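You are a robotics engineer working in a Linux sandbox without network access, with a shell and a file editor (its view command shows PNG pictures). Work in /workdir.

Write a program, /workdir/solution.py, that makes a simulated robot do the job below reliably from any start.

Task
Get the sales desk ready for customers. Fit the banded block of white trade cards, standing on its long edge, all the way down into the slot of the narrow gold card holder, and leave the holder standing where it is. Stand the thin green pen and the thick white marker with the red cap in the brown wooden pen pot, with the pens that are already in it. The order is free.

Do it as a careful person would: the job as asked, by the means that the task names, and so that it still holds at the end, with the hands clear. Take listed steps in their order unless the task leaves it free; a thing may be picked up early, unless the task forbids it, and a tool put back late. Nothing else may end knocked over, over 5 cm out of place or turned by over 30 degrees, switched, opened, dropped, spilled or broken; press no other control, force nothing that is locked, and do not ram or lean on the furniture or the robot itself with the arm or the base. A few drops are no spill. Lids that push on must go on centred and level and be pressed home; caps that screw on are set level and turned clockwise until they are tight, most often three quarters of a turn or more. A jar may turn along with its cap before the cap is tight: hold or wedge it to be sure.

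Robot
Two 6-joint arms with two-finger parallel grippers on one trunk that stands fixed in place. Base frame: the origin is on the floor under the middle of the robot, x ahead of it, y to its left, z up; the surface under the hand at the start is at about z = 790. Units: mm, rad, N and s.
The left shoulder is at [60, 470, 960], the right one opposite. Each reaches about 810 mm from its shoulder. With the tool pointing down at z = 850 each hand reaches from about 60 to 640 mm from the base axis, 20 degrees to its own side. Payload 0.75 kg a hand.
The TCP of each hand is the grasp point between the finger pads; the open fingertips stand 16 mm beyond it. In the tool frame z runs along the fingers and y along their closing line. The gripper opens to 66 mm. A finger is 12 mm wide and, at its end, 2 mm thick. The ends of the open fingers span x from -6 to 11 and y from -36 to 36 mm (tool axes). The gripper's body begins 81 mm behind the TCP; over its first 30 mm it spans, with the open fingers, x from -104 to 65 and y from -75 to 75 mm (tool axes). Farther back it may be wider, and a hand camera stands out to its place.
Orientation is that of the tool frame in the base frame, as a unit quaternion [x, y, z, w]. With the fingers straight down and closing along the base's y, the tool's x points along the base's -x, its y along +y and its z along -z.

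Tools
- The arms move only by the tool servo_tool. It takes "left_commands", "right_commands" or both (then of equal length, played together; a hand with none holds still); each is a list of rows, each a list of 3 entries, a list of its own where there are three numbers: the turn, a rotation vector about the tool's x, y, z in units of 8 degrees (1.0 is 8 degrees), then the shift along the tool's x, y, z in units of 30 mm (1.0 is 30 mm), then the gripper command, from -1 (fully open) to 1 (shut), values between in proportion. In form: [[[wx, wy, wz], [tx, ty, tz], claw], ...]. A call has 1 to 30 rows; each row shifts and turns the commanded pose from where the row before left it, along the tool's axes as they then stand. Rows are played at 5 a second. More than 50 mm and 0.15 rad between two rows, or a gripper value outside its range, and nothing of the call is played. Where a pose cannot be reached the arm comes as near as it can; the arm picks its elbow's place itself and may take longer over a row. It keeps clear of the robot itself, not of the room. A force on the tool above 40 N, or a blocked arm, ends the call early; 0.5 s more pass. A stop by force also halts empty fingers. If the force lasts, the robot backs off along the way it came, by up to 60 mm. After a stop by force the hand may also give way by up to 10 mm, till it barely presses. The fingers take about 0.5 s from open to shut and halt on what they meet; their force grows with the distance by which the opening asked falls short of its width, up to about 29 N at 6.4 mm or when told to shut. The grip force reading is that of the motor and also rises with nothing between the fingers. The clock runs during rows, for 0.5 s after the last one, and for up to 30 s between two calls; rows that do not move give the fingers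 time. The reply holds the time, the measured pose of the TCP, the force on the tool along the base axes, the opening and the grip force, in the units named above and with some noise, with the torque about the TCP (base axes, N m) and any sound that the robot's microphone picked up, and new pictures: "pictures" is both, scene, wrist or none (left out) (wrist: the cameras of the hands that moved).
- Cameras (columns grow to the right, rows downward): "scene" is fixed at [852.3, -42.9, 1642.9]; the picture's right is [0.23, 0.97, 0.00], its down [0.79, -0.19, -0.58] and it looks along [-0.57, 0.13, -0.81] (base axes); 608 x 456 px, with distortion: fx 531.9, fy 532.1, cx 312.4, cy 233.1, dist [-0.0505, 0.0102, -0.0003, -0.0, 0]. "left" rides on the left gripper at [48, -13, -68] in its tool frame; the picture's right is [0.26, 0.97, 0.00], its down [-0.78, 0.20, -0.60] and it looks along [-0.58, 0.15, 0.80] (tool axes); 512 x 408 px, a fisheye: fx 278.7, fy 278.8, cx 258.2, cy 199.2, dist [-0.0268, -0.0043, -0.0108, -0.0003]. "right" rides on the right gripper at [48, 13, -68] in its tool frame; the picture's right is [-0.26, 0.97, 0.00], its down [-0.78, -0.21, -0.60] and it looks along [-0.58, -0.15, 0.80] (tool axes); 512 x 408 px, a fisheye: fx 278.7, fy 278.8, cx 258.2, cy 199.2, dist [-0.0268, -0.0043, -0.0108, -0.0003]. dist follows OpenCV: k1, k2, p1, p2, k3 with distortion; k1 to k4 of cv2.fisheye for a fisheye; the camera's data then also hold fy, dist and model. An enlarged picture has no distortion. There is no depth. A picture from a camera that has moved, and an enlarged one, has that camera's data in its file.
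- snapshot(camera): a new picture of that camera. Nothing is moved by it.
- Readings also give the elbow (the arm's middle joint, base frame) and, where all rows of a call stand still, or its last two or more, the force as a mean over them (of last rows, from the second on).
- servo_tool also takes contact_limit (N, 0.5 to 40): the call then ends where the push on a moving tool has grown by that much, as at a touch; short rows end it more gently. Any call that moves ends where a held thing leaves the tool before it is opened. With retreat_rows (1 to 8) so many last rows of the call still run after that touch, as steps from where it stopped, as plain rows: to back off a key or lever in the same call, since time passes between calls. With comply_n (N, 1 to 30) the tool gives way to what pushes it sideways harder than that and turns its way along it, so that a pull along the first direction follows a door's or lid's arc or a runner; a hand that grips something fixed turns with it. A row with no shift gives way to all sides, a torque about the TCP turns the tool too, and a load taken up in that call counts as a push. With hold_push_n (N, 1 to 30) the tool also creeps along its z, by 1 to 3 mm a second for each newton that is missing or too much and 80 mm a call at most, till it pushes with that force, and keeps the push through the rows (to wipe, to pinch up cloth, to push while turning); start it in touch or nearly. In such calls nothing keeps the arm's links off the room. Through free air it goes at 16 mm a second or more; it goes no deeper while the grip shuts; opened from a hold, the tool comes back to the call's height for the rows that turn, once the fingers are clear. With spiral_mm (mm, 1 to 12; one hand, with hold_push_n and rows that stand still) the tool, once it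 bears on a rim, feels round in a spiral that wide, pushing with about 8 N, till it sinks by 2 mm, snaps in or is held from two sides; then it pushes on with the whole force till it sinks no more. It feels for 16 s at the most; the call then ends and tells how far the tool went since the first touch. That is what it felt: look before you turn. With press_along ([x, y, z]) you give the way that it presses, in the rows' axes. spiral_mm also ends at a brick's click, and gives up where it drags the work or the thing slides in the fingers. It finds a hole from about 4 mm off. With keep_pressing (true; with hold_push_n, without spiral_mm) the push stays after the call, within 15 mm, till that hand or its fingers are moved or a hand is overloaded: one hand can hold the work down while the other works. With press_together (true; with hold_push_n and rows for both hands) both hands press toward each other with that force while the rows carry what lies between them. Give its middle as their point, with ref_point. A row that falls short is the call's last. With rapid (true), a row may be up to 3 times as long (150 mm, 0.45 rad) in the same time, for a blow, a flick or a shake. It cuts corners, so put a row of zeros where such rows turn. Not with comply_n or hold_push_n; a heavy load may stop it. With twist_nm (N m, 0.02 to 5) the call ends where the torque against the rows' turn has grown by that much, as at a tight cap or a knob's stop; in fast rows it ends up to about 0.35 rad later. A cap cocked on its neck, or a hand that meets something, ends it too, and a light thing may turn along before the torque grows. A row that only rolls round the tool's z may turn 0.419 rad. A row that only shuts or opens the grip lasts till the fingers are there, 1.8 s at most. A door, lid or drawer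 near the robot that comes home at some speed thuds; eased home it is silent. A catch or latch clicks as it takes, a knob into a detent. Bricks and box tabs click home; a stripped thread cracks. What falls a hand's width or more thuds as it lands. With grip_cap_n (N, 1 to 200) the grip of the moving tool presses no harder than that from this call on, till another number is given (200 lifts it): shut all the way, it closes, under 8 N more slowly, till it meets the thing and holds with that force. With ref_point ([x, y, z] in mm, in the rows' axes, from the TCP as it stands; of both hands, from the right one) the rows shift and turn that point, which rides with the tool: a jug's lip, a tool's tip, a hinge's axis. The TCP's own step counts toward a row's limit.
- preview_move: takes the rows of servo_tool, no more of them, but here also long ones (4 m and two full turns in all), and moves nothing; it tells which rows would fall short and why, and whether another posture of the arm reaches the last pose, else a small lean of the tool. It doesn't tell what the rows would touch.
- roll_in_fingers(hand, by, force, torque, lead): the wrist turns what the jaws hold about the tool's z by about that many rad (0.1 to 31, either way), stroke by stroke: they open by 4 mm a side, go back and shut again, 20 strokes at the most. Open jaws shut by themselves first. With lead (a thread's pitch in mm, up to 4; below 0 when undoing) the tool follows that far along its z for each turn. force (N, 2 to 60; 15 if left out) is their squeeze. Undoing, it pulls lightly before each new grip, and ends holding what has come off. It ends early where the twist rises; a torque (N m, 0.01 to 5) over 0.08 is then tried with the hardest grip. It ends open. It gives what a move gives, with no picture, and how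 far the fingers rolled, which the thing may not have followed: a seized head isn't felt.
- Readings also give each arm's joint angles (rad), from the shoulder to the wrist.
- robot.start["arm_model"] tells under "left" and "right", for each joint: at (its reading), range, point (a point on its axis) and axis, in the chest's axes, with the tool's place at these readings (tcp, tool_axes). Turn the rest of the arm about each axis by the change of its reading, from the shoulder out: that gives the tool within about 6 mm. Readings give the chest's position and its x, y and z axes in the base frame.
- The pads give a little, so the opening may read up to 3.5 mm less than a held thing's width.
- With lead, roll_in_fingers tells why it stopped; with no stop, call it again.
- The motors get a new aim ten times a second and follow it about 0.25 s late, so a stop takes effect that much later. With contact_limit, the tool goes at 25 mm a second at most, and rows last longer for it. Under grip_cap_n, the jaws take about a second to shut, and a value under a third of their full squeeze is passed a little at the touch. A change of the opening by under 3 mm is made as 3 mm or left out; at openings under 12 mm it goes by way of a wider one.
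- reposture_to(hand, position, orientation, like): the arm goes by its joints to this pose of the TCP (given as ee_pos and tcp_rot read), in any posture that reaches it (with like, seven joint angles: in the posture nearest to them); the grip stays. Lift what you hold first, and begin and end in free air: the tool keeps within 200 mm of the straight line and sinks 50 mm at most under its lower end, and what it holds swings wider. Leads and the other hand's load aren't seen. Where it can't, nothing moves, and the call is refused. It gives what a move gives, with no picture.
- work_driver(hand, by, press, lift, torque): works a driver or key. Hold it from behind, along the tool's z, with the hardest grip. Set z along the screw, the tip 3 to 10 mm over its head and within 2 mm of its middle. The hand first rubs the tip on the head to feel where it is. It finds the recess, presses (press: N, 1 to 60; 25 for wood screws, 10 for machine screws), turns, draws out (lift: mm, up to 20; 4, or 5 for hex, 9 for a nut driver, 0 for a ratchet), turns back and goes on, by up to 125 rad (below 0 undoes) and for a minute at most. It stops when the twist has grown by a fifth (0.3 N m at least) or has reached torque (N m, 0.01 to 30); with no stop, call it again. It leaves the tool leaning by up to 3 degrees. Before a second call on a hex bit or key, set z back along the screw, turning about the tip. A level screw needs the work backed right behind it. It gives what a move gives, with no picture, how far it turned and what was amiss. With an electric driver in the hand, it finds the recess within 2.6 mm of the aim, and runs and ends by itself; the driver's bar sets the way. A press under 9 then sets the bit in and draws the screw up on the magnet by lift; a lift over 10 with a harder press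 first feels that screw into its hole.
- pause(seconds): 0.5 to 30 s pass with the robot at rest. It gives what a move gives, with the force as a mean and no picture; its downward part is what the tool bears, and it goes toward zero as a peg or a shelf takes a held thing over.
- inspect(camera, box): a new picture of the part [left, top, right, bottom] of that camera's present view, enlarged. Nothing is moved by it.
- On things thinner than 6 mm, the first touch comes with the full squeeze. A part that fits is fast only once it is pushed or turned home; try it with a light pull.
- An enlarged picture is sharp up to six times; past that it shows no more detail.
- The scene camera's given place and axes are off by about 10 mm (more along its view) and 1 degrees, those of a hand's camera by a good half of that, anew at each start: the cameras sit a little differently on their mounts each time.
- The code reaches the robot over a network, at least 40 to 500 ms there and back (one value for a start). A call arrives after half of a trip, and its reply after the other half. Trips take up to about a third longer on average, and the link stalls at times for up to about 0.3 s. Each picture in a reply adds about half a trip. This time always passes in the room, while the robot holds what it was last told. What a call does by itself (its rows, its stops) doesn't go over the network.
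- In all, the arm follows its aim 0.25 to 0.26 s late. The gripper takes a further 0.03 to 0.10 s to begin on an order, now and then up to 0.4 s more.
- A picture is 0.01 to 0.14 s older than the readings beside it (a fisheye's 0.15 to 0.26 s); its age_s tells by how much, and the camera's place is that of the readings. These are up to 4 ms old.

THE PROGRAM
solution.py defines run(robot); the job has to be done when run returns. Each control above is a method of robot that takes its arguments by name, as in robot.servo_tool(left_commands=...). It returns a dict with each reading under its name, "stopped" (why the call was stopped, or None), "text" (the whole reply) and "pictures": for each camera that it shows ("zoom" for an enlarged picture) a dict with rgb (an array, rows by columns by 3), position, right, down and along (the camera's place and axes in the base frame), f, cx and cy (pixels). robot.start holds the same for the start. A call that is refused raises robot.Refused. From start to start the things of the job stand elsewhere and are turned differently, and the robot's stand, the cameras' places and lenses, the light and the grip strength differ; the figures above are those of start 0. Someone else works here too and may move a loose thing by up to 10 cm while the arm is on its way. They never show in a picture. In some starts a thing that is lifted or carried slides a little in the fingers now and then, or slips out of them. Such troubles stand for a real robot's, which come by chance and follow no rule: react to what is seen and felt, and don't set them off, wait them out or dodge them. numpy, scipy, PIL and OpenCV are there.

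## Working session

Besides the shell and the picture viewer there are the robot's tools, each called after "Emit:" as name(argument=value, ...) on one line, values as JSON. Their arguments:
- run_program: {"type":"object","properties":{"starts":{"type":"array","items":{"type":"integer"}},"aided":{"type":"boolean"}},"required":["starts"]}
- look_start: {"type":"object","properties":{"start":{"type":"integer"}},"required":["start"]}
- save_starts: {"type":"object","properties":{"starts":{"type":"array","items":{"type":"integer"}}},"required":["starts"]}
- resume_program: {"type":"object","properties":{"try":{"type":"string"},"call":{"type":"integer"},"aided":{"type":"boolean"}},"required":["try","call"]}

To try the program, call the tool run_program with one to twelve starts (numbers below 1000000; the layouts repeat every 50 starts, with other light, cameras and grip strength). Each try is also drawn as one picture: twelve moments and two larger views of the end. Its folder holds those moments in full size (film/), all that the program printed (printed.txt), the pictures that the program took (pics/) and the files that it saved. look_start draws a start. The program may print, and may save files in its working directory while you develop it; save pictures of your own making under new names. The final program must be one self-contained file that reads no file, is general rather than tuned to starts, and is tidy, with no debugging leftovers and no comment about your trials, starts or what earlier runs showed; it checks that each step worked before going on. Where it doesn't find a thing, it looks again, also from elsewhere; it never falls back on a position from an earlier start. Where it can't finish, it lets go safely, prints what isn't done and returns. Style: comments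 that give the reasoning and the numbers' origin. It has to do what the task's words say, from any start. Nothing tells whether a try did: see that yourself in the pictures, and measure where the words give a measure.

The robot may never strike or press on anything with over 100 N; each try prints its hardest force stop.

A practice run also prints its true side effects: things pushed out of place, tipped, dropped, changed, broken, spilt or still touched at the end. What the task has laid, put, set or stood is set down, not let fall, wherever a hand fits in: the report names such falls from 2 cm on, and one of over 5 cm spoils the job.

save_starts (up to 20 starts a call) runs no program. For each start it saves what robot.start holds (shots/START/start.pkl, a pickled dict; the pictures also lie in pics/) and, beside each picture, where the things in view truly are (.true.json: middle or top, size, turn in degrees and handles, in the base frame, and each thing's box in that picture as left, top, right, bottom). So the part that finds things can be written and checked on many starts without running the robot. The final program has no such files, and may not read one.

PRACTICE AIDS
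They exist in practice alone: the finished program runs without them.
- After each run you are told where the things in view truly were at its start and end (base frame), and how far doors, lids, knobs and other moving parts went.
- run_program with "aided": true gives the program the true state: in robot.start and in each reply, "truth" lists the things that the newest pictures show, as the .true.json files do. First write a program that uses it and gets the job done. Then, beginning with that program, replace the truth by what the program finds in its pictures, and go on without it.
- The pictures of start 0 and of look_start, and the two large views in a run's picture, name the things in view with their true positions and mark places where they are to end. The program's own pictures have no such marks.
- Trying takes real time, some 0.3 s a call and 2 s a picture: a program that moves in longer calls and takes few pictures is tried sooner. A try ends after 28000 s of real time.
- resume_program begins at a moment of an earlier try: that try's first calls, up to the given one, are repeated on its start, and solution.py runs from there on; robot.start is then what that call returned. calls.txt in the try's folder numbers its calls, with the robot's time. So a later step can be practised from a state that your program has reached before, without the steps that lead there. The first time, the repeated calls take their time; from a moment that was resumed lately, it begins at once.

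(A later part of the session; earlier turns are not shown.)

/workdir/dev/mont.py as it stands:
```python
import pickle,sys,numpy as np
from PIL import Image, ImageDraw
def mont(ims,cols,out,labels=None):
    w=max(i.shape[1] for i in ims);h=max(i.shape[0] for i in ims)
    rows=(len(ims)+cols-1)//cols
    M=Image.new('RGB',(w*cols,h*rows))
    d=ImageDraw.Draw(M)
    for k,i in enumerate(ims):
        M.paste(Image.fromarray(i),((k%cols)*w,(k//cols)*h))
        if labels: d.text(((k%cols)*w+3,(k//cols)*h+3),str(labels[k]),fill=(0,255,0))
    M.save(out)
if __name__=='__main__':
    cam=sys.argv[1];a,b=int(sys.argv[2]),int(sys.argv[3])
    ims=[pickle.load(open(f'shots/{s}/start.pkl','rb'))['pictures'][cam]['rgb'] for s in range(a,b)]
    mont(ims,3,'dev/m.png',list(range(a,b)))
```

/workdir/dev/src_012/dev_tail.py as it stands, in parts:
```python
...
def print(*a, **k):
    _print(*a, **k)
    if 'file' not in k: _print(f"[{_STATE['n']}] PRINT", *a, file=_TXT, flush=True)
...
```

Emit:
run_program(starts=[11,29,3,10,16,27], aided=true)

```text
start 11: the program ran to its end; ended at 553 s after 316 calls; force stops 0; side effects: none; picture: runs/012_start11/film.png
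truly, at the start (base frame, mm): banded trade cards middle [468.0, -111.0, 817.0], turned -72.0 degrees; card holder middle [612.0, -82.0, 817.0], turned 104.0 degrees; pen middle [457.0, 125.0, 795.0], turned -124.0 degrees; marker pen middle [537.0, -365.0, 799.0], turned -119.0 degrees; pen middle [638.0, 240.0, 871.0], turned -157.0 degrees; pen middle [673.0, 226.0, 871.0], turned -67.0 degrees; pen middle [652.0, 274.0, 871.0], turned 113.0 degrees; pen pot middle [663.0, 250.0, 847.0], turned 90.0 degrees; pen middle [687.0, 260.0, 871.0], turned 23.0 degrees; monitor middle [780.0, -200.0, 995.0], turned -90.0 degrees; desk cash drawer middle [515.0, -22.0, 651.0], slid to 0.0 (shut 0.0, open 304.0); monitor power switch middle [725.0, -280.0, 807.0], turned to -7.0 degrees (shut -7.0, open 7.0)
truly, at the end (base frame, mm): banded trade cards middle [614.0, -82.0, 820.0], turned -76.0 degrees; card holder middle [612.0, -82.0, 817.0], turned 104.0 degrees; pen middle [693.0, 250.0, 866.0], turned -160.0 degrees; pen pot top [663.0, 250.0, 796.0], turned 90.0 degrees; marker pen middle [658.0, 230.0, 863.0], turned -24.0 degrees; pen middle [638.0, 238.0, 871.0], turned -158.0 degrees; pen middle [653.0, 274.0, 871.0], turned 113.0 degrees; pen middle [680.0, 260.0, 868.0], turned -2.0 degrees; pen pot middle [663.0, 250.0, 847.0], turned 90.0 degrees; pen middle [675.0, 227.0, 871.0], turned -69.0 degrees
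truly, parts that move: desk cash drawer slides from 0 (shut) to 304 (open) mm: 0 at the start, 0 to 0 on the way, 0 at the end; monitor power switch turns from -7 (shut) to 7 (open) degrees: -7 at the start, -7 to -7 on the way, -7 at the end; desk keyboard tray slides from 0 (shut) to 240 (open) mm: 0 at the start, 0 to 0 on the way, 0 at the end
Setback: the right arm was stopped: stopped in row 8 (right hand): the held thing left the tool; the commanded pose is now the measured one.
Setback: the left arm was stopped: stopped in row 7 (left hand): the held thing left the tool; the commanded pose is now the measured one.
The cards: seen in the holder.
The marker: seen in the pot.
The pen: seen in the pot.

start 29: the program ran to its end; ended at 419 s after 299 calls; force stops 0; side effects: none; picture: runs/012_start29/film.png
truly, at the start (base frame, mm): banded trade cards middle [366.0, -100.0, 817.0], turned 72.0 degrees; card holder middle [416.0, 84.0, 817.0], turned -2.0 degrees; pen middle [528.0, 105.0, 795.0], turned -82.0 degrees; pen pot top [613.0, 200.0, 796.0], turned 90.0 degrees; marker pen middle [434.0, -300.0, 799.0], turned -1.0 degrees; pen middle [588.0, 190.0, 871.0], turned -157.0 degrees; pen middle [602.0, 224.0, 871.0], turned 113.0 degrees; pen middle [623.0, 176.0, 871.0], turned -67.0 degrees; pen pot middle [613.0, 200.0, 847.0], turned 90.0 degrees; pen middle [637.0, 210.0, 871.0], turned 23.0 degrees; desk cash drawer middle [465.0, -72.0, 651.0], slid to 0.0 (shut 0.0, open 304.0)
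truly, at the end (base frame, mm): banded trade cards middle [413.0, 87.0, 820.0], turned 178.0 degrees; card holder middle [416.0, 84.0, 817.0], turned -2.0 degrees; pen middle [644.0, 199.0, 866.0], turned -133.0 degrees; pen pot top [613.0, 200.0, 796.0], turned 90.0 degrees; marker pen middle [623.0, 220.0, 863.0], turned -33.0 degrees; pen middle [602.0, 224.0, 871.0], turned 113.0 degrees; pen middle [588.0, 190.0, 871.0], turned -157.0 degrees; pen middle [636.0, 211.0, 871.0], turned 24.0 degrees; pen pot middle [613.0, 200.0, 847.0], turned 90.0 degrees; pen middle [623.0, 176.0, 871.0], turned -67.0 degrees
truly, parts that move: desk cash drawer slides from 0 (shut) to 304 (open) mm: 0 at the start, 0 to 0 on the way, 0 at the end; side cabinet top drawer slides from 0 (shut) to 360 (open) mm: 0 at the start, 0 to 0 on the way, 0 at the end; monitor power switch turns from -7 (shut) to 7 (open) degrees: -7 at the start, -7 to -7 on the way, -7 at the end
The cards: seen in the holder.
The marker: seen in the pot.
The pen: seen in the pot.

start 3: the program ran to its end; ended at 821 s after 484 calls; force stops 0; side effects: card holder was pushed out of place; picture: runs/012_start3/film.png
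truly, at the start (base frame, mm): banded trade cards middle [397.0, -23.0, 817.0], turned 116.0 degrees; card holder middle [559.0, 80.0, 817.0], turned 46.0 degrees; pen middle [440.0, 158.0, 795.0], turned -1.0 degrees; marker pen middle [513.0, -191.0, 799.0], turned 149.0 degrees; pen middle [588.0, 240.0, 871.0], turned -157.0 degrees; pen middle [602.0, 274.0, 871.0], turned 113.0 degrees; pen middle [623.0, 226.0, 871.0], turned -67.0 degrees; pen pot middle [613.0, 250.0, 847.0], turned 90.0 degrees; pen middle [637.0, 260.0, 871.0], turned 23.0 degrees
truly, at the end (base frame, mm): banded trade cards middle [449.0, 35.0, 820.0], turned 93.0 degrees; card holder middle [456.0, 31.0, 817.0], turned 93.0 degrees; pen middle [589.0, 267.0, 866.0], turned -70.0 degrees; pen pot top [613.0, 250.0, 796.0], turned 90.0 degrees; marker pen middle [621.0, 269.0, 863.0], turned -23.0 degrees; pen middle [588.0, 240.0, 871.0], turned -157.0 degrees; pen middle [602.0, 274.0, 871.0], turned 113.0 degrees; pen pot middle [613.0, 250.0, 847.0], turned 90.0 degrees; pen middle [623.0, 226.0, 871.0], turned -67.0 degrees; pen middle [637.0, 258.0, 871.0], turned 25.0 degrees
truly, parts that move: desk cash drawer slides from 0 (shut) to 304 (open) mm: 0 at the start, 0 to 0 on the way, 0 at the end; monitor power switch turns from -7 (shut) to 7 (open) degrees: -7 at the start, -7 to -7 on the way, -7 at the end; desk keyboard tray slides from 0 (shut) to 240 (open) mm: 0 at the start, 0 to 0 on the way, 0 at the end; side cabinet top drawer slides from 0 (shut) to 360 (open) mm: 0 at the start, 0 to 0 on the way, 0 at the end
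Setback: the fingers have lost the cards.
Setback: can't see the holder.
Setback: can't see the holder.
Setback: can't see the holder.
Setback: can't see the holder.
Setback: the right hand is held up on its way down.
Setback: can't see the cards in the fingers.
Setback: the fingers have lost the cards.
The cards: seen in the holder.
The marker: seen in the pot.
The pen: seen in the pot.

start 10: the program ran to its end; ended at 330 s after 233 calls; force stops 1, the hardest at 40 N; side effects: none; picture: runs/012_start10/film.png
truly, at the start (base frame, mm): banded trade cards middle [378.0, -175.0, 817.0], turned -63.0 degrees; card holder middle [392.0, 1.0, 817.0], turned -177.0 degrees; pen middle [408.0, 131.0, 795.0], turned 120.0 degrees; marker pen middle [487.0, -197.0, 799.0], turned 115.0 degrees; pen middle [588.0, 240.0, 871.0], turned -157.0 degrees; pen middle [602.0, 274.0, 871.0], turned 113.0 degrees; pen middle [623.0, 226.0, 871.0], turned -67.0 degrees; pen pot middle [613.0, 250.0, 847.0], turned 90.0 degrees; pen middle [637.0, 260.0, 871.0], turned 23.0 degrees; monitor middle [730.0, -200.0, 995.0], turned -90.0 degrees; desk cash drawer middle [465.0, -22.0, 651.0], slid to 0.0 (shut 0.0, open 304.0); monitor power switch middle [675.0, -280.0, 807.0], turned to -7.0 degrees (shut -7.0, open 7.0)
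truly, at the end (base frame, mm): banded trade cards middle [393.0, -2.0, 820.0], turned 2.0 degrees; card holder middle [392.0, 1.0, 817.0], turned -177.0 degrees; pen middle [603.0, 224.0, 866.0], turned -121.0 degrees; pen pot top [613.0, 250.0, 796.0], turned 90.0 degrees; marker pen middle [621.0, 266.0, 863.0], turned -26.0 degrees; pen middle [588.0, 240.0, 871.0], turned -157.0 degrees; pen middle [602.0, 274.0, 871.0], turned 113.0 degrees; pen middle [623.0, 226.0, 871.0], turned -67.0 degrees; pen pot middle [613.0, 250.0, 847.0], turned 90.0 degrees; pen middle [640.0, 251.0, 870.0], turned 25.0 degrees
truly, parts that move: desk cash drawer slides from 0 (shut) to 304 (open) mm: 0 at the start, 0 to 0 on the way, 0 at the end; monitor power switch turns from -7 (shut) to 7 (open) degrees: -7 at the start, -7 to -7 on the way, -7 at the end; desk keyboard tray slides from 0 (shut) to 240 (open) mm: 0 at the start, 0 to 0 on the way, 0 at the end; side cabinet top drawer slides from 0 (shut) to 360 (open) mm: 0 at the start, 0 to 0 on the way, 0 at the end
Setback: the left arm was stopped: stopped in row 4 (left hand): the force on the tool passed its limit at 40 N (the readings are from after the stop); the commanded pose is now the measured one.
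The cards: seen in the holder.
The marker: seen in the pot.
The pen: seen in the pot.

start 16: the program ran to its end; ended at 562 s after 332 calls; force stops 0; side effects: none; picture: runs/012_start16/film.png
truly, at the start (base frame, mm): banded trade cards middle [386.0, -43.0, 817.0], turned -72.0 degrees; card holder middle [409.0, 135.0, 817.0], turned 15.0 degrees; pen middle [401.0, 251.0, 795.0], turned -121.0 degrees; pen pot top [562.0, 300.0, 796.0], turned 90.0 degrees; marker pen middle [446.0, -270.0, 799.0], turned 115.0 degrees; monitor middle [680.0, -150.0, 995.0], turned -90.0 degrees; pen middle [538.0, 290.0, 871.0], turned -157.0 degrees; pen middle [552.0, 324.0, 871.0], turned 113.0 degrees; pen middle [573.0, 276.0, 871.0], turned -67.0 degrees; monitor power switch middle [625.0, -230.0, 807.0], turned to -7.0 degrees (shut -7.0, open 7.0); pen middle [586.0, 310.0, 871.0], turned 23.0 degrees; pen pot middle [562.0, 300.0, 847.0], turned 90.0 degrees; desk cash drawer middle [415.0, 28.0, 651.0], slid to 0.0 (shut 0.0, open 304.0)
truly, at the end (base frame, mm): banded trade cards middle [411.0, 136.0, 820.0], turned -166.0 degrees; card holder middle [409.0, 135.0, 817.0], turned 15.0 degrees; pen middle [590.0, 292.0, 867.0], turned 164.0 degrees; pen pot top [562.0, 300.0, 796.0], turned 90.0 degrees; marker pen middle [542.0, 309.0, 863.0], turned 64.0 degrees; pen middle [538.0, 290.0, 871.0], turned -157.0 degrees; pen middle [552.0, 324.0, 871.0], turned 113.0 degrees; pen middle [573.0, 276.0, 871.0], turned -67.0 degrees; pen pot middle [562.0, 300.0, 847.0], turned 90.0 degrees; pen middle [586.0, 310.0, 871.0], turned 23.0 degrees; monitor power switch middle [625.0, -230.0, 807.0], turned to -7.0 degrees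 (shut -7.0, open 7.0)
truly, parts that move: monitor power switch turns from -7 (shut) to 7 (open) degrees: -7 at the start, -7 to -7 on the way, -7 at the end; desk cash drawer slides from 0 (shut) to 304 (open) mm: 0 at the start, 0 to 0 on the way, 0 at the end; desk keyboard tray slides from 0 (shut) to 240 (open) mm: 0 at the start, 0 to 0 on the way, 0 at the end
Setback: the left arm was stopped: stopped in row 8 (left hand): the held thing left the tool; the commanded pose is now the measured one.
The cards: seen in the holder.
The marker: seen in the pot.
The pen: seen in the pot.

start 27: the program ran to its end; ended at 379 s after 268 calls; force stops 0; side effects: none; picture: runs/012_start27/film.png
truly, at the start (base frame, mm): banded trade cards middle [410.0, -239.0, 817.0], turned 31.0 degrees; card holder middle [492.0, -49.0, 817.0], turned -54.0 degrees; pen middle [431.0, 127.0, 795.0], turned 126.0 degrees; pen pot top [613.0, 200.0, 796.0], turned 90.0 degrees; marker pen middle [566.0, -236.0, 799.0], turned -126.0 degrees; pen middle [588.0, 190.0, 871.0], turned -157.0 degrees; pen middle [602.0, 224.0, 871.0], turned 113.0 degrees; pen middle [623.0, 176.0, 871.0], turned -67.0 degrees; pen pot middle [613.0, 200.0, 847.0], turned 90.0 degrees; pen middle [637.0, 210.0, 871.0], turned 23.0 degrees; desk cash drawer middle [465.0, -72.0, 651.0], slid to 0.0 (shut 0.0, open 304.0); monitor middle [730.0, -250.0, 995.0], turned -90.0 degrees
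truly, at the end (base frame, mm): banded trade cards middle [497.0, -50.0, 820.0], turned -54.0 degrees; card holder middle [492.0, -49.0, 817.0], turned -54.0 degrees; pen middle [586.0, 211.0, 867.0], turned 164.0 degrees; pen pot top [613.0, 200.0, 796.0], turned 90.0 degrees; marker pen middle [624.0, 223.0, 863.0], turned -26.0 degrees; pen middle [602.0, 224.0, 871.0], turned 113.0 degrees; pen middle [588.0, 190.0, 871.0], turned -157.0 degrees; pen pot middle [613.0, 200.0, 847.0], turned 90.0 degrees; pen middle [637.0, 210.0, 871.0], turned 23.0 degrees; pen middle [623.0, 176.0, 871.0], turned -67.0 degrees; monitor power switch middle [675.0, -330.0, 807.0], turned to -7.0 degrees (shut -7.0, open 7.0)
truly, parts that move: desk cash drawer slides from 0 (shut) to 304 (open) mm: 0 at the start, 0 to 0 on the way, 0 at the end; monitor power switch turns from -7 (shut) to 7 (open) degrees: -7 at the start, -7 to -7 on the way, -7 at the end
The cards: seen in the holder.
The marker: seen in the pot.
The pen: seen in the pot.
```

```bash
cd /workdir && grep -v "hidden" runs/012_start3/dev.txt | cut -c1-190 | sed -n 20,130p
```

```text
[42 78s] #18 cards/right True q 0.77/0.78/0.32 mv 2,0 sg 1.2 sh 0.96 n 66 res 1 f66 at [400. -24. 817.] yaw 116 err [ 3.1 -1.1 -0.2]
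[45 86s] #19 holder/right True q 0.93/0.96/1.00 mv 2,0 sg 2.6 sh 0.92 n 462 res 1 f54 at [563.  77. 817.] yaw 45 err [ 4.3 -3.   0.3]
[46 86s] #20 cards/right True q 0.93/0.90/0.61 mv 1,1 sg 0.8 sh 0.95 n 179 res 3 f66 at [400. -24. 817.] yaw 116 err [ 3.1 -1.3 -0.1]
[46 86s] MONITOR [ 730. -205.] [-5.8  1.5]
[46 86s] PREPARED spots 115 
   left off [ 1.1 -0.3  0.5 -1.7 -2.9  1.3] mount [ 47.3 -11.3 -68.2] 
   right off [-1.8 -0.6  0.7  4.5 -0.5 -0.5] mount [ 43.    8.1 -58.8]
[47 86s] #21 holder/scene True q 0.99/0.99/1.00 mv 0,0 sg 1.4 sh 0.87 n 330 res 1 f54 at [564.  77. 817.] yaw 45 err [ 4.7 -2.6  0.2]
[48 86s] #22 pot/scene True q 0.79/0.83/1.00 mv 2,0 sg 1.9 sh 0.87 n 125 res 3 f60 at [618. 243. 848.] yaw 0 err [ 5.4 -7.   0.7]
[49 86s] #23 cards/scene True q 0.88/0.98/0.95 mv 0,1 sg 1.3 sh 0.90 n 127 res 2 f66 at [400. -24. 817.] yaw 116 err [ 2.9 -1.2 -0.1]
[50 86s] #24 marker/scene True q 0.91/0.94/1.00 mv 1,0 sg 1.5 sh 0.93 n 129 res 0 f72 at [ 515. -194.  799.] yaw 148 err [ 1.7 -3.4 -0.3]
[51 86s] #25 pen/scene True q 0.66/0.67/1.00 mv 1,-1 sg 1.5 sh 0.87 n 96 res 2 f78 at [446. 155. 795.] yaw -1 err [ 5.7 -2.8 -0. ]
[51 86s] PLAN cards 12.5 r 2.8 p[414. -54. 844.] tilt50 hd116 q[  55.   67. -107.] | HOME r 9.7 p[549.  45. 847.] tilt52 hd60 q[ 30.  28. -14.]
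[56 100s] #26 cards/right True q 0.81/0.99/0.72 mv 1,1 sg 1.5 sh 0.89 n 105 res 1 f66 at [401. -24. 817.] yaw 116 err [ 3.6 -0.9 -0.1]
[57 101s] grip right 40 -> 40.2
[60 105s] lowered right [ 0.   0.1 -1.1] 0.2deg F [-2.6, -1.8, 4.1] misses 0.8/-1 2.0/1 0.3/-1
[62 107s] grip right 0 -> 19.1
[66 114s] #27 holder/scene True q 0.95/0.96/0.54 mv 0,0 sg 1.1 sh 1.00 n 213 res 1 f54 at [564.  78. 817.] yaw 45 err [ 5.  -2.1  0.2]
[67 114s] #28 holder/left True q 0.99/0.99/1.00 mv 5,0 sg 4.1 sh 1.00 n 204 res 26 f54 at [565.  77. 817.] yaw 45 err [ 5.7 -2.8  0.2]
[68 114s] #29 cards/right True q 0.95/0.95/1.00 mv 3,-1 sg 4.3 sh 0.97 n 124 res 0 f186 at [568.  72. 886.] yaw 44 err [ 5.7 -2.7  2.6]
[69 114s] #30 cards/scene True q 0.91/0.92/0.60 mv 0,3 sg 2.4 sh 1.00 n 123 res 6 f186 at [568.  72. 884.] yaw 45 err [ 5.6 -3.   0.9]
[70 114s] #31 cards/left True q 0.95/0.96/0.96 mv 2,-1 sg 1.3 sh 0.99 n 177 res 5 f186 at [567.  73. 883.] yaw 45 err [ 5.2 -2.2  0. ]
[72 118s] lowered right [-0.4 -0.3 -1.1] 0.5deg F [4.5, 4.3, 5.0] misses 1.4/-1 0.9/-0 1.0/-1
[74 119s] #32 cards/right True q 0.87/0.93/1.00 mv 1,0 sg 4.3 sh 0.91 n 117 res 0 f192 at [568.  72. 881.] yaw 45 err [ 5.2 -1.9  0. ]
[75 119s] #33 cards/scene True q 0.92/0.89/0.61 mv 4,4 sg 1.2 sh 1.00 n 126 res 5 f192 at [568.  72. 881.] yaw 45 err [ 5.3 -1.9  0. ]
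[76 119s] #34 cards/left True q 0.95/0.93/0.96 mv 1,-1 sg 1.2 sh 1.00 n 147 res 1 f192 at [568.  72. 881.] yaw 45 err [ 5.2 -1.8 -0.1]
[79 124s] lowered right [ 0.8 -0.9 -1.8] 0.3deg F [0.2, 0.5, 4.4] misses 0.8/0 0.4/-1 1.2/-2
[81 126s] grip right 27 -> 26.9
[83 130s] LET GO cards [-0.3 -6.8 32.2]
[87 136s] #35 holder/scene True q 0.76/0.77/0.57 mv 0,0 sg 0.9 sh 0.85 n 301 res 2 f54 at [564.  77. 817.] yaw 45 err [ 5.4 -2.5  0.2]
[88 136s] #36 holder/left True q 0.98/1.00/1.00 mv 1,0 sg 1.0 sh 1.00 n 205 res 13 f54 at [565.  77. 817.] yaw 45 err [ 6.  -3.1  0.2]
[89 136s] #37 holder/right True q 0.48/0.61/0.72 mv 13,6 sg 4.2 sh 0.89 n 169 res 4 f54 at [566.  78. 817.] yaw 45 err [ 6.5 -2.2  0.2]
[90 136s] #38 cards/scene None q 0.79/0.97/0.57 mv 21,11 sg 5.9 sh 0.34 n 42
[91 136s] #39 cards/right None q 0.71/0.93/0.53 mv 28,9 sg 5.9 sh 0.40 n 34
[92 136s] #40 cards/scene None q 0.85/0.76/0.66 mv 19,4 sg 6.8 sh 0.42 n 59
[93 136s] #41 cards/right None q 0.83/0.91/0.68 mv 19,3 sg 6.8 sh 0.41 n 43
[94 136s] #42 cards/scene True q 0.51/0.12/1.00 mv 18,8 sg 5.9 sh 0.47 n 79 res 0 f222 at [555.  68. 844.] yaw 49 err [ -0.3 -16.1  24.4]
[95 136s] #43 cards/left None q 0.02/-0.02/0.48 mv 10,-6 
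[96 136s] #44 cards/right True q 0.39/-0.07/1.00 mv 13,6 sg 2.5 sh 0.53 n 53 res 4 f222 at [554.  70. 842.] yaw 48 err [ -0.9 -13.9  22.5]
[97 136s] #45 holder/scene True q 0.87/0.88/0.52 mv 0,0 sg 0.9 sh 0.91 n 225 res 1 f54 at [566.  78. 817.] yaw 45 err [ 7.2 -2.3  0.3]
[98 136s] #46 pot/scene True q 0.78/0.83/1.00 mv 1,0 sg 1.4 sh 0.84 n 123 res 3 f60 at [621. 243. 848.] yaw 0 err [ 8.3 -6.5  0.7]
[99 136s] #47 cards/scene True q 0.46/0.07/1.00 mv 2,3 sg 1.0 sh 0.49 n 80 res 2 f222 at [554.  70. 842.] yaw 48 err [ -0.9 -13.8  22.2]
[100 136s] #48 marker/scene True q 0.92/0.95/1.00 mv 0,0 sg 1.1 sh 0.93 n 129 res 0 f72 at [ 517. -194.  799.] yaw 148 err [ 3.9 -2.9 -0.4]
[101 136s] #49 pen/scene True q 0.69/0.68/1.00 mv 1,-1 sg 1.1 sh 0.86 n 95 res 1 f78 at [449. 155. 795.] yaw -1 err [ 8.5 -2.7 -0.1]
[101 136s] PLAN cards 12.3 r 2.6 p[532.  48. 871.] tilt46 hd46 q[-3. 32.  0.] | HOME r 9.7 p[552.  45. 847.] tilt52 hd60 q[ 29.  28. -14.]
[104 149s] #50 cards/right True q 0.54/0.69/0.81 mv 9,0 sg 1.8 sh 0.46 n 34 res 2 f234 at [547.  65. 843.] yaw 47 err [ -7.9 -18.5  22.8]
[105 150s] grip right 40 -> 40.2
[108 154s] lowered right [ 0.5 -0.  -1.9] 0.2deg F [3.6, 4.4, 5.1] misses 1.6/5 1.1/2 0.9/-1 0.5/-2 0.5/-2
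[110 156s] grip right 0 -> 0.0
[110] PRINT Setback: the fingers have lost the cards.
[112 159s] grip right 22 -> 21.8
[113 159s] #51 holder/scene True q 0.48/0.48/0.91 mv 2,2 sg 0.8 sh 0.91 n 271 res 1 f54 at [566.  78. 817.] yaw 45 err [ 7.  -2.4  0.2]
[114 159s] #52 pot/scene True q 0.79/0.83/1.00 mv 1,0 sg 1.3 sh 0.87 n 125 res 2 f60 at [621. 243. 848.] yaw 0 err [ 8.  -7.   0.8]
[115 159s] #53 marker/scene True q 0.91/0.95/1.00 mv 0,-1 sg 1.1 sh 0.91 n 126 res 0 f72 at [ 517. -194.  799.] yaw 148 err [ 3.6 -2.8 -0.4]
[122 170s] #54 cards/scene None q 0.62/-0.08/0.51 mv 19,-18 
[123 170s] #55 cards/scene None q 0.43/0.05/0.55 mv 9,-7 
[124 170s] #56 cards/scene None q 0.40/-0.15/1.00 mv 1,2 
[125 170s] #57 cards/scene None q 0.39/-0.15/1.00 mv 1,0 
[125 170s] hunt failed cards scene
[127 170s] #58 cards/left None q 0.42/-0.15/1.00 mv 8,-1 
[128 170s] #59 cards/left None q 0.43/-0.15/1.00 mv 15,0 
[129 170s] #60 cards/left None q 0.51/-0.08/0.91 mv 5,1 
[130 170s] #61 cards/left None q 0.54/-0.09/0.85 mv 7,1 
[130 170s] hunt failed cards left
[132 170s] #62 cards/right None q 0.33/-0.15/1.00 mv 6,10 
[133 170s] #63 cards/right None q 0.53/-0.15/0.61 mv 5,1 
[134 170s] #64 cards/right None q 0.67/0.82/0.64 mv 6,7 sg 60.1 sh 0.19 n 10
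[135 170s] #65 cards/right None q 0.63/-0.15/0.72 mv 13,0 
[135 170s] hunt failed cards right
[136 170s] #66 cards/scene None q 0.36/-0.17/1.00 mv 9,-9 
[137 170s] #67 cards/scene None q 0.47/-0.13/0.91 mv 5,0 
[138 170s] #68 cards/scene False q -0.06/-0.19/0.88 mv 14,-9 
[139 170s] #69 cards/scene False q -0.13/-0.24/0.83 mv 15,6 
[139 170s] hunt failed cards scene
[140 170s] #70 cards/left None q 0.59/-0.08/0.77 mv 2,0 
[141 170s] #71 cards/left None q 0.41/-0.17/1.00 mv 3,-6 
[142 170s] #72 cards/left None q 0.39/-0.15/1.00 mv 7,-5 
[142 170s] hunt failed cards left
[143 170s] #73 cards/right False q 0.25/-0.21/0.90 mv 12,17 
[144 170s] #74 cards/right None q 0.52/0.60/0.97 mv 1,-2 
[145 170s] #75 cards/right False q 0.26/-0.25/0.88 mv 5,11 
[146 170s] #76 cards/right False q 0.24/-0.15/1.00 mv 11,-9 
[146 170s] hunt failed cards right
[150 260s] #77 cards/left None q 0.57/-0.15/0.86 mv 8,5 
[151 260s] #78 cards/left None q 0.37/-0.13/0.96 mv 0,-1 
[152 260s] #79 cards/left None q 0.36/0.34/1.00 mv 5,0 
[153 260s] #80 cards/left None q 0.44/-0.11/0.94 mv 2,4 
[153 260s] hunt failed cards left
[154 260s] #81 cards/left None q 0.65/-0.00/0.95 mv 8,15 
[155 260s] #82 cards/left None q 0.60/-0.15/0.82 mv 10,-14 
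[156 260s] #83 cards/left None q 0.58/0.08/0.96 mv 13,11 
[157 260s] #84 cards/left None q 0.53/-0.11/0.94 mv 5,-7 
[157 260s] hunt failed cards left
[161 288s] #85 cards/left None q 0.37/0.21/0.79 mv 15,-14 
[162 288s] #86 cards/left None q 0.41/-0.15/0.63 mv 20,-9 
[162 288s] hunt failed cards left
[163 288s] #87 cards/left None q 0.52/0.24/0.86 mv 13,14 
[164 288s] #88 cards/left None q 0.48/0.20/0.67 mv 17,7 
[165 288s] #89 cards/left None q 0.49/-0.15/0.78 mv 18,7 
[166 288s] #90 cards/left None q 0.41/-0.15/0.69 mv 20,-1 
[166 288s] hunt failed cards left
[170 317s] #91 cards/left None q 0.40/-0.15/1.00 mv 9,-2 
[171 317s] #92 cards/left False q 0.08/-0.12/1.00 mv 10,12 
[172 317s] #93 cards/left None q 0.36/-0.12/1.00 mv 5,1 
[172 317s] hunt failed cards left
[173 317s] #94 cards/left None q 0.47/-0.13/1.00 mv 9,0 
[174 317s] #95 cards/left None q 0.42/-0.13/1.00 mv 14,11 
[175 317s] #96 cards/left None q 0.37/-0.14/1.00 mv 18,2 
[175 317s] hunt failed cards left
[179 342s] #97 cards/left None q 0.61/-0.15/0.99 mv 15,-3 
[180 342s] #98 cards/left None q 0.55/-0.15/1.00 mv 17,-16 
```

View /workdir/runs/012_start3/film.png

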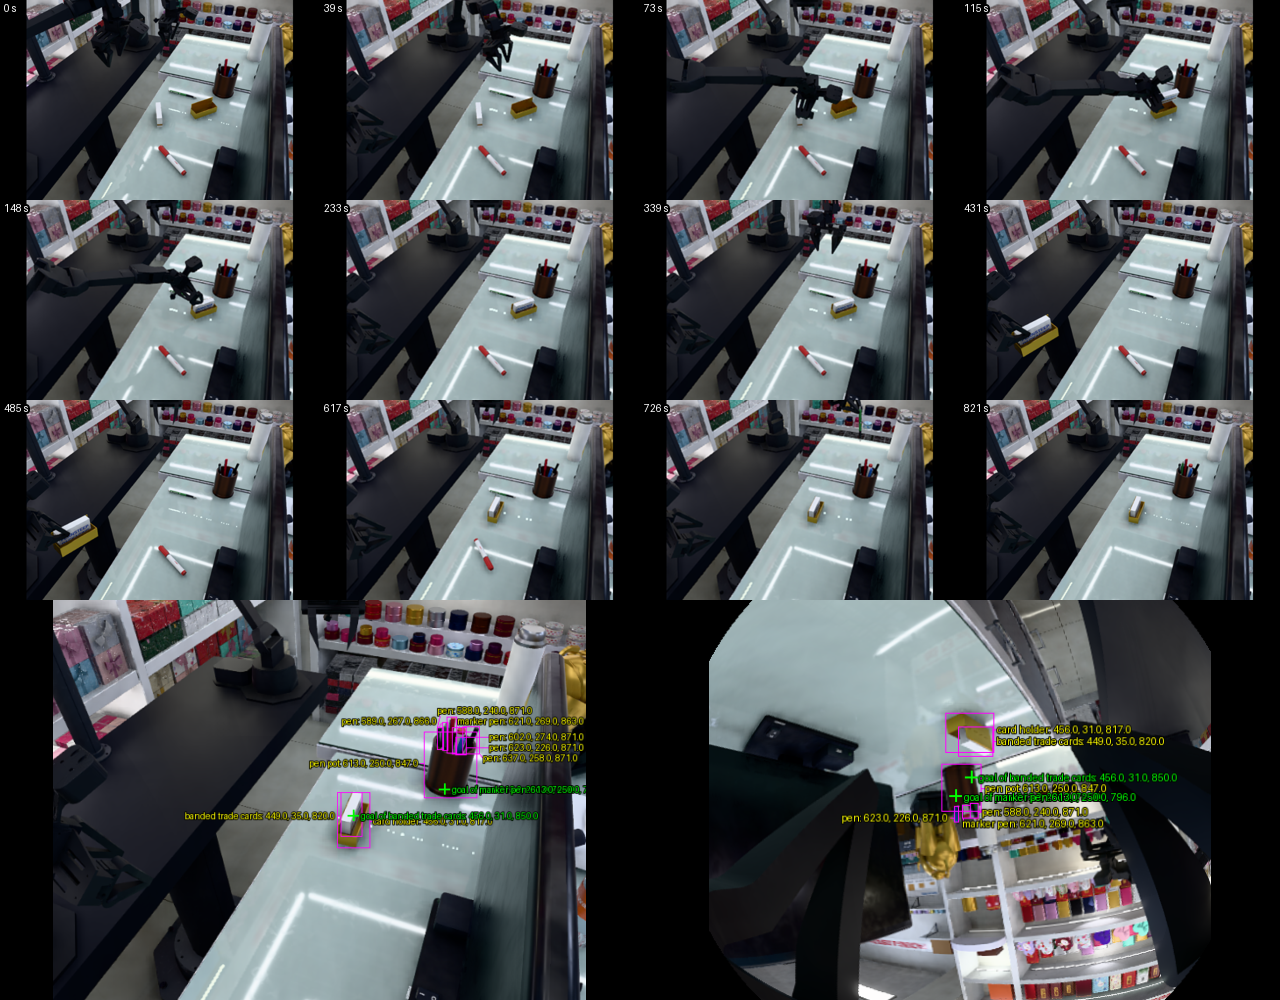

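```bash
cd /workdir && python3 dev/mf.py 4 1 runs/012_start3/ov/0{35,36,37,38,39,40,41,42,43,44,47,50}.jpg; python3 -c "
from PIL import Image; print(Image.open('/workdir/dev/m.png').size)"; cat dev/mf.py; grep -v "hidden" runs/012_start3/dev.txt | cut -c1-190 | sed -n 131,400p | grep -v "None q\|False q" | head -70
```

```text
(2432, 1536)
import sys,numpy as np,os
from PIL import Image
sys.path.insert(0,'/workdir/dev')
from mont import mont
cols=int(sys.argv[1]); sc=float(sys.argv[2]); fs=sys.argv[3:]
ims=[]
for f in fs:
    i=Image.open(f).convert('RGB'); i=i.resize((int(i.width*sc),int(i.height*sc)),Image.LANCZOS); ims.append(np.array(i))
mont(ims,cols,'/workdir/dev/m.png',[os.path.basename(f) for f in fs])
[182 342s] hunt failed cards left
[183 342s] #101 cards/left True q 0.67/0.75/0.58 mv 5,1 sg 60.1 sh 0.70 n 49 res 6 f594 at [569.  92. 817.] yaw -136 err [14.2  8.  -3. ]
[183 342s] PLAN cards 13.4 r 3.7 p[545.  69. 844.] tilt49 hd44 q[-8. 29. 11.] | HOME r 9.7 p[552.  45. 847.] tilt52 hd60 q[ 29.  28. -14.]
[188 376s] #102 cards/right True q 0.58/-0.15/0.88 mv 12,6 sg 2.5 sh 0.69 n 65 res 8 f594 at [565.  87. 817.] yaw -135 err [ 9.9  2.9 -2.8]
[189 378s] grip right 40 -> 39.8
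[192 382s] lowered right [-0.1  0.5 -2.4] 0.2deg F [4.5, 4.8, 4.3] misses 0.5/1 0.8/-1 0.5/-2
[194 388s] grip right 0 -> 21.8
[201 394s] hunt failed holder scene
[202 394s] hunt failed holder left
[202 394s] hunt failed holder scene
[202 394s] hunt failed holder left
[202] PRINT Setback: can't see the holder.
[209 408s] hunt failed holder scene
[210 408s] hunt failed holder left
[212 408s] #106 holder/right True q 0.60/0.93/1.00 mv 4,0 sg 60.1 sh 0.71 n 286 res 4 f690 at [593. -69. 817.] yaw 49 err [ 290.8  276.3 -196.8]
[212 408s] ONWARD True r 10.3 p[ 578. -100.  845.] tilt52 hd61 q[ 57.  31. -56.]
[216 420s] hunt failed holder scene
[217 420s] hunt failed holder left
[217 420s] hunt failed holder scene
[217 420s] hunt failed holder left
[217] PRINT Setback: can't see the holder.
[222 431s] hunt failed holder scene
[223 431s] hunt failed holder left
[225 431s] #108 holder/right True q 0.62/0.93/1.00 mv 10,0 sg 60.1 sh 0.72 n 293 res 6 f768 at [583. -83. 817.] yaw 49 err [ 281.3  261.1 -196.8]
[225 431s] ONWARD True r 10.4 p[ 569. -114.  845.] tilt52 hd61 q[ 60.  30. -61.]
[230 444s] hunt failed holder scene
[231 444s] hunt failed holder left
[231 444s] hunt failed holder scene
[231 444s] hunt failed holder left
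[231] PRINT Setback: can't see the holder.
[236 455s] hunt failed holder scene
[237 455s] hunt failed holder left
[239 455s] #111 holder/right True q 0.61/0.95/1.00 mv 4,-1 sg 60.1 sh 0.72 n 296 res 7 f852 at [578. -91. 817.] yaw 49 err [ 275.5  253.7 -196.8]
[239 455s] ONWARD True r 10.4 p[ 563. -123.  845.] tilt52 hd61 q[ 62.  30. -64.]
[242 467s] #112 holder/scene True q 0.47/0.47/0.35 mv 40,1 sg 5.9 sh 0.68 n 83 res 3 f864 at [575. -51. 817.] yaw 49 err [ -1.6  52.1 -58.1]
[244 467s] #114 cards/right True q 0.49/0.07/1.00 mv 34,-4 sg 4.3 sh 0.85 n 98 res 1 f870 at [578. -98. 879.] yaw -131 err [ 4.9  0.7 -0.3]
[245 467s] #115 cards/scene True q 0.63/0.14/0.57 mv 11,-3 sg 1.6 sh 0.69 n 52 res 16 f870 at [577. -98. 879.] yaw -131 err [ 3.7  1.2 -0.5]
[246 467s] ONWARD True r 12.3 p[564. -79. 851.] tilt52 hd63 q[ 56.  31. -52.]
[251 474s] hunt failed holder scene
[252 474s] hunt failed holder left
[252 474s] hunt failed holder scene
[252 474s] hunt failed holder left
[252] PRINT Setback: can't see the holder.
[257 485s] hunt failed holder scene
[258 485s] hunt failed holder left
[260 485s] #119 holder/right True q 0.65/0.89/0.60 mv 2,4 sg 60.1 sh 0.55 n 54 res 1 f936 at [423.  90. 817.] yaw -106 err [ 121.6  434.9 -197.8]
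[260 485s] ONWARD True r 13.8 p[411.  63. 861.] tilt50 hd71 q[ 39.  23. -54.]
[263 499s] #120 holder/scene True q 0.58/0.66/0.97 mv 68,-6 sg 45.2 sh 0.45 n 64 res 3 f948 at [407. 158. 817.] yaw -115 err [-18.3  73.8 -73.6]
[265 499s] #122 cards/right True q 0.52/0.30/1.00 mv 23,8 sg 4.3 sh 0.63 n 67 res 1 f954 at [423.  89. 907.] yaw -107 err [ 6.5  2.7 13.9]
[266 499s] ONWARD False r 14.4 p[478.  31. 822.] tilt55 hd89 q[ 65.  44. -93.]
[269 508s] #124 cards/right True q 0.38/0.30/1.00 mv 13,2 sg 4.2 sh 0.62 n 48 res 0 f966 at [480.  61. 862.] yaw -90 err [ 5.6  2.  17.5]
[272] PRINT Setback: the right hand is held up on its way down.
[274 516s] ONWARD False r 14.5 p[448.   1. 821.] tilt54 hd90 q[  71.   42. -102.]
[279] PRINT Setback: can't see the cards in the fingers.
[287 538s] grip right 40 -> 40.2
[289 542s] LET GO cards False
[292 543s] hunt failed holder scene
[292 543s] hunt failed holder scene
[293 543s] #130 pot/scene True q 0.80/0.83/1.00 mv 1,0 sg 1.2 sh 0.86 n 129 res 2 f60 at [620. 243. 848.] yaw 0 err [ 7.1 -6.7  0.8]
[294 543s] #131 marker/scene True q 0.92/0.95/1.00 mv 1,0 sg 1.0 sh 0.94 n 130 res 0 f72 at [ 516. -194.  799.] yaw 148 err [ 2.7 -2.6 -0.4]
[295 543s] #132 pen/scene True q 0.68/0.65/0.86 mv 1,-2 sg 1.0 sh 0.85 n 83 res 4 f78 at [447. 156. 795.] yaw -2 err [ 7.2 -1.8 -0.1]
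[300 551s] #133 holder/scene True q 0.66/0.81/0.69 mv 2,2 sg 60.0 sh 0.65 n 162 res 3 f1002 at [456.  30. 817.] yaw -88 err [ 3.7 -1.3  0.2]
[303 557s] #134 pot/left True q 0.85/0.91/1.00 mv 6,0 sg 3.0 sh 0.88 n 136 res 6 f60 at [619. 245. 848.] yaw 0 err [ 5.9 -5.4  0.7]
[306 561s] #135 pot/left True q 0.81/0.91/1.00 mv 4,0 sg 2.2 sh 0.86 n 131 res 5 f60 at [618. 245. 848.] yaw 0 err [ 5.4 -5.   0.7]
[306 561s] POTPENS 15-24 111-114 165-228 291-294 333-333 doubt 2.0206298828125
[306 561s] PLAN marker 14.0 r 0.1 p[ 561. -221.  807.] tilt0 hd-32 q[  -0.   78. -122.] | relay r 13.9 p[ 442. -142.  806.] tilt0 hd45 q[ 0. 68. 86.]
[311 577s] #136 marker/right True q 0.88/0.86/1.00 mv 1,-1 sg 1.5 sh 0.96 n 134 res 4 f72 at [ 516. -193.  799.] yaw 149 err [ 2.8 -1.6 -0.3]
[312 579s] grip right 37 -> 37.1
[315 583s] lowered right [-0.1 -0.6  0.6] 0.2deg F [3.2, 2.1, 8.5] misses 1.7/-3 0.8/1 0.7/-2 0.7/-1 1.2/-1 1.0/-2 2.6/10 1.5/-4 1.8/-1 0.6/-1 2.4/7 2.8/6 1.0/-2 1.4/-1 0.7/-0 0.9/-2 0.6/1
[317 585s] grip right 0 -> 15.6
```

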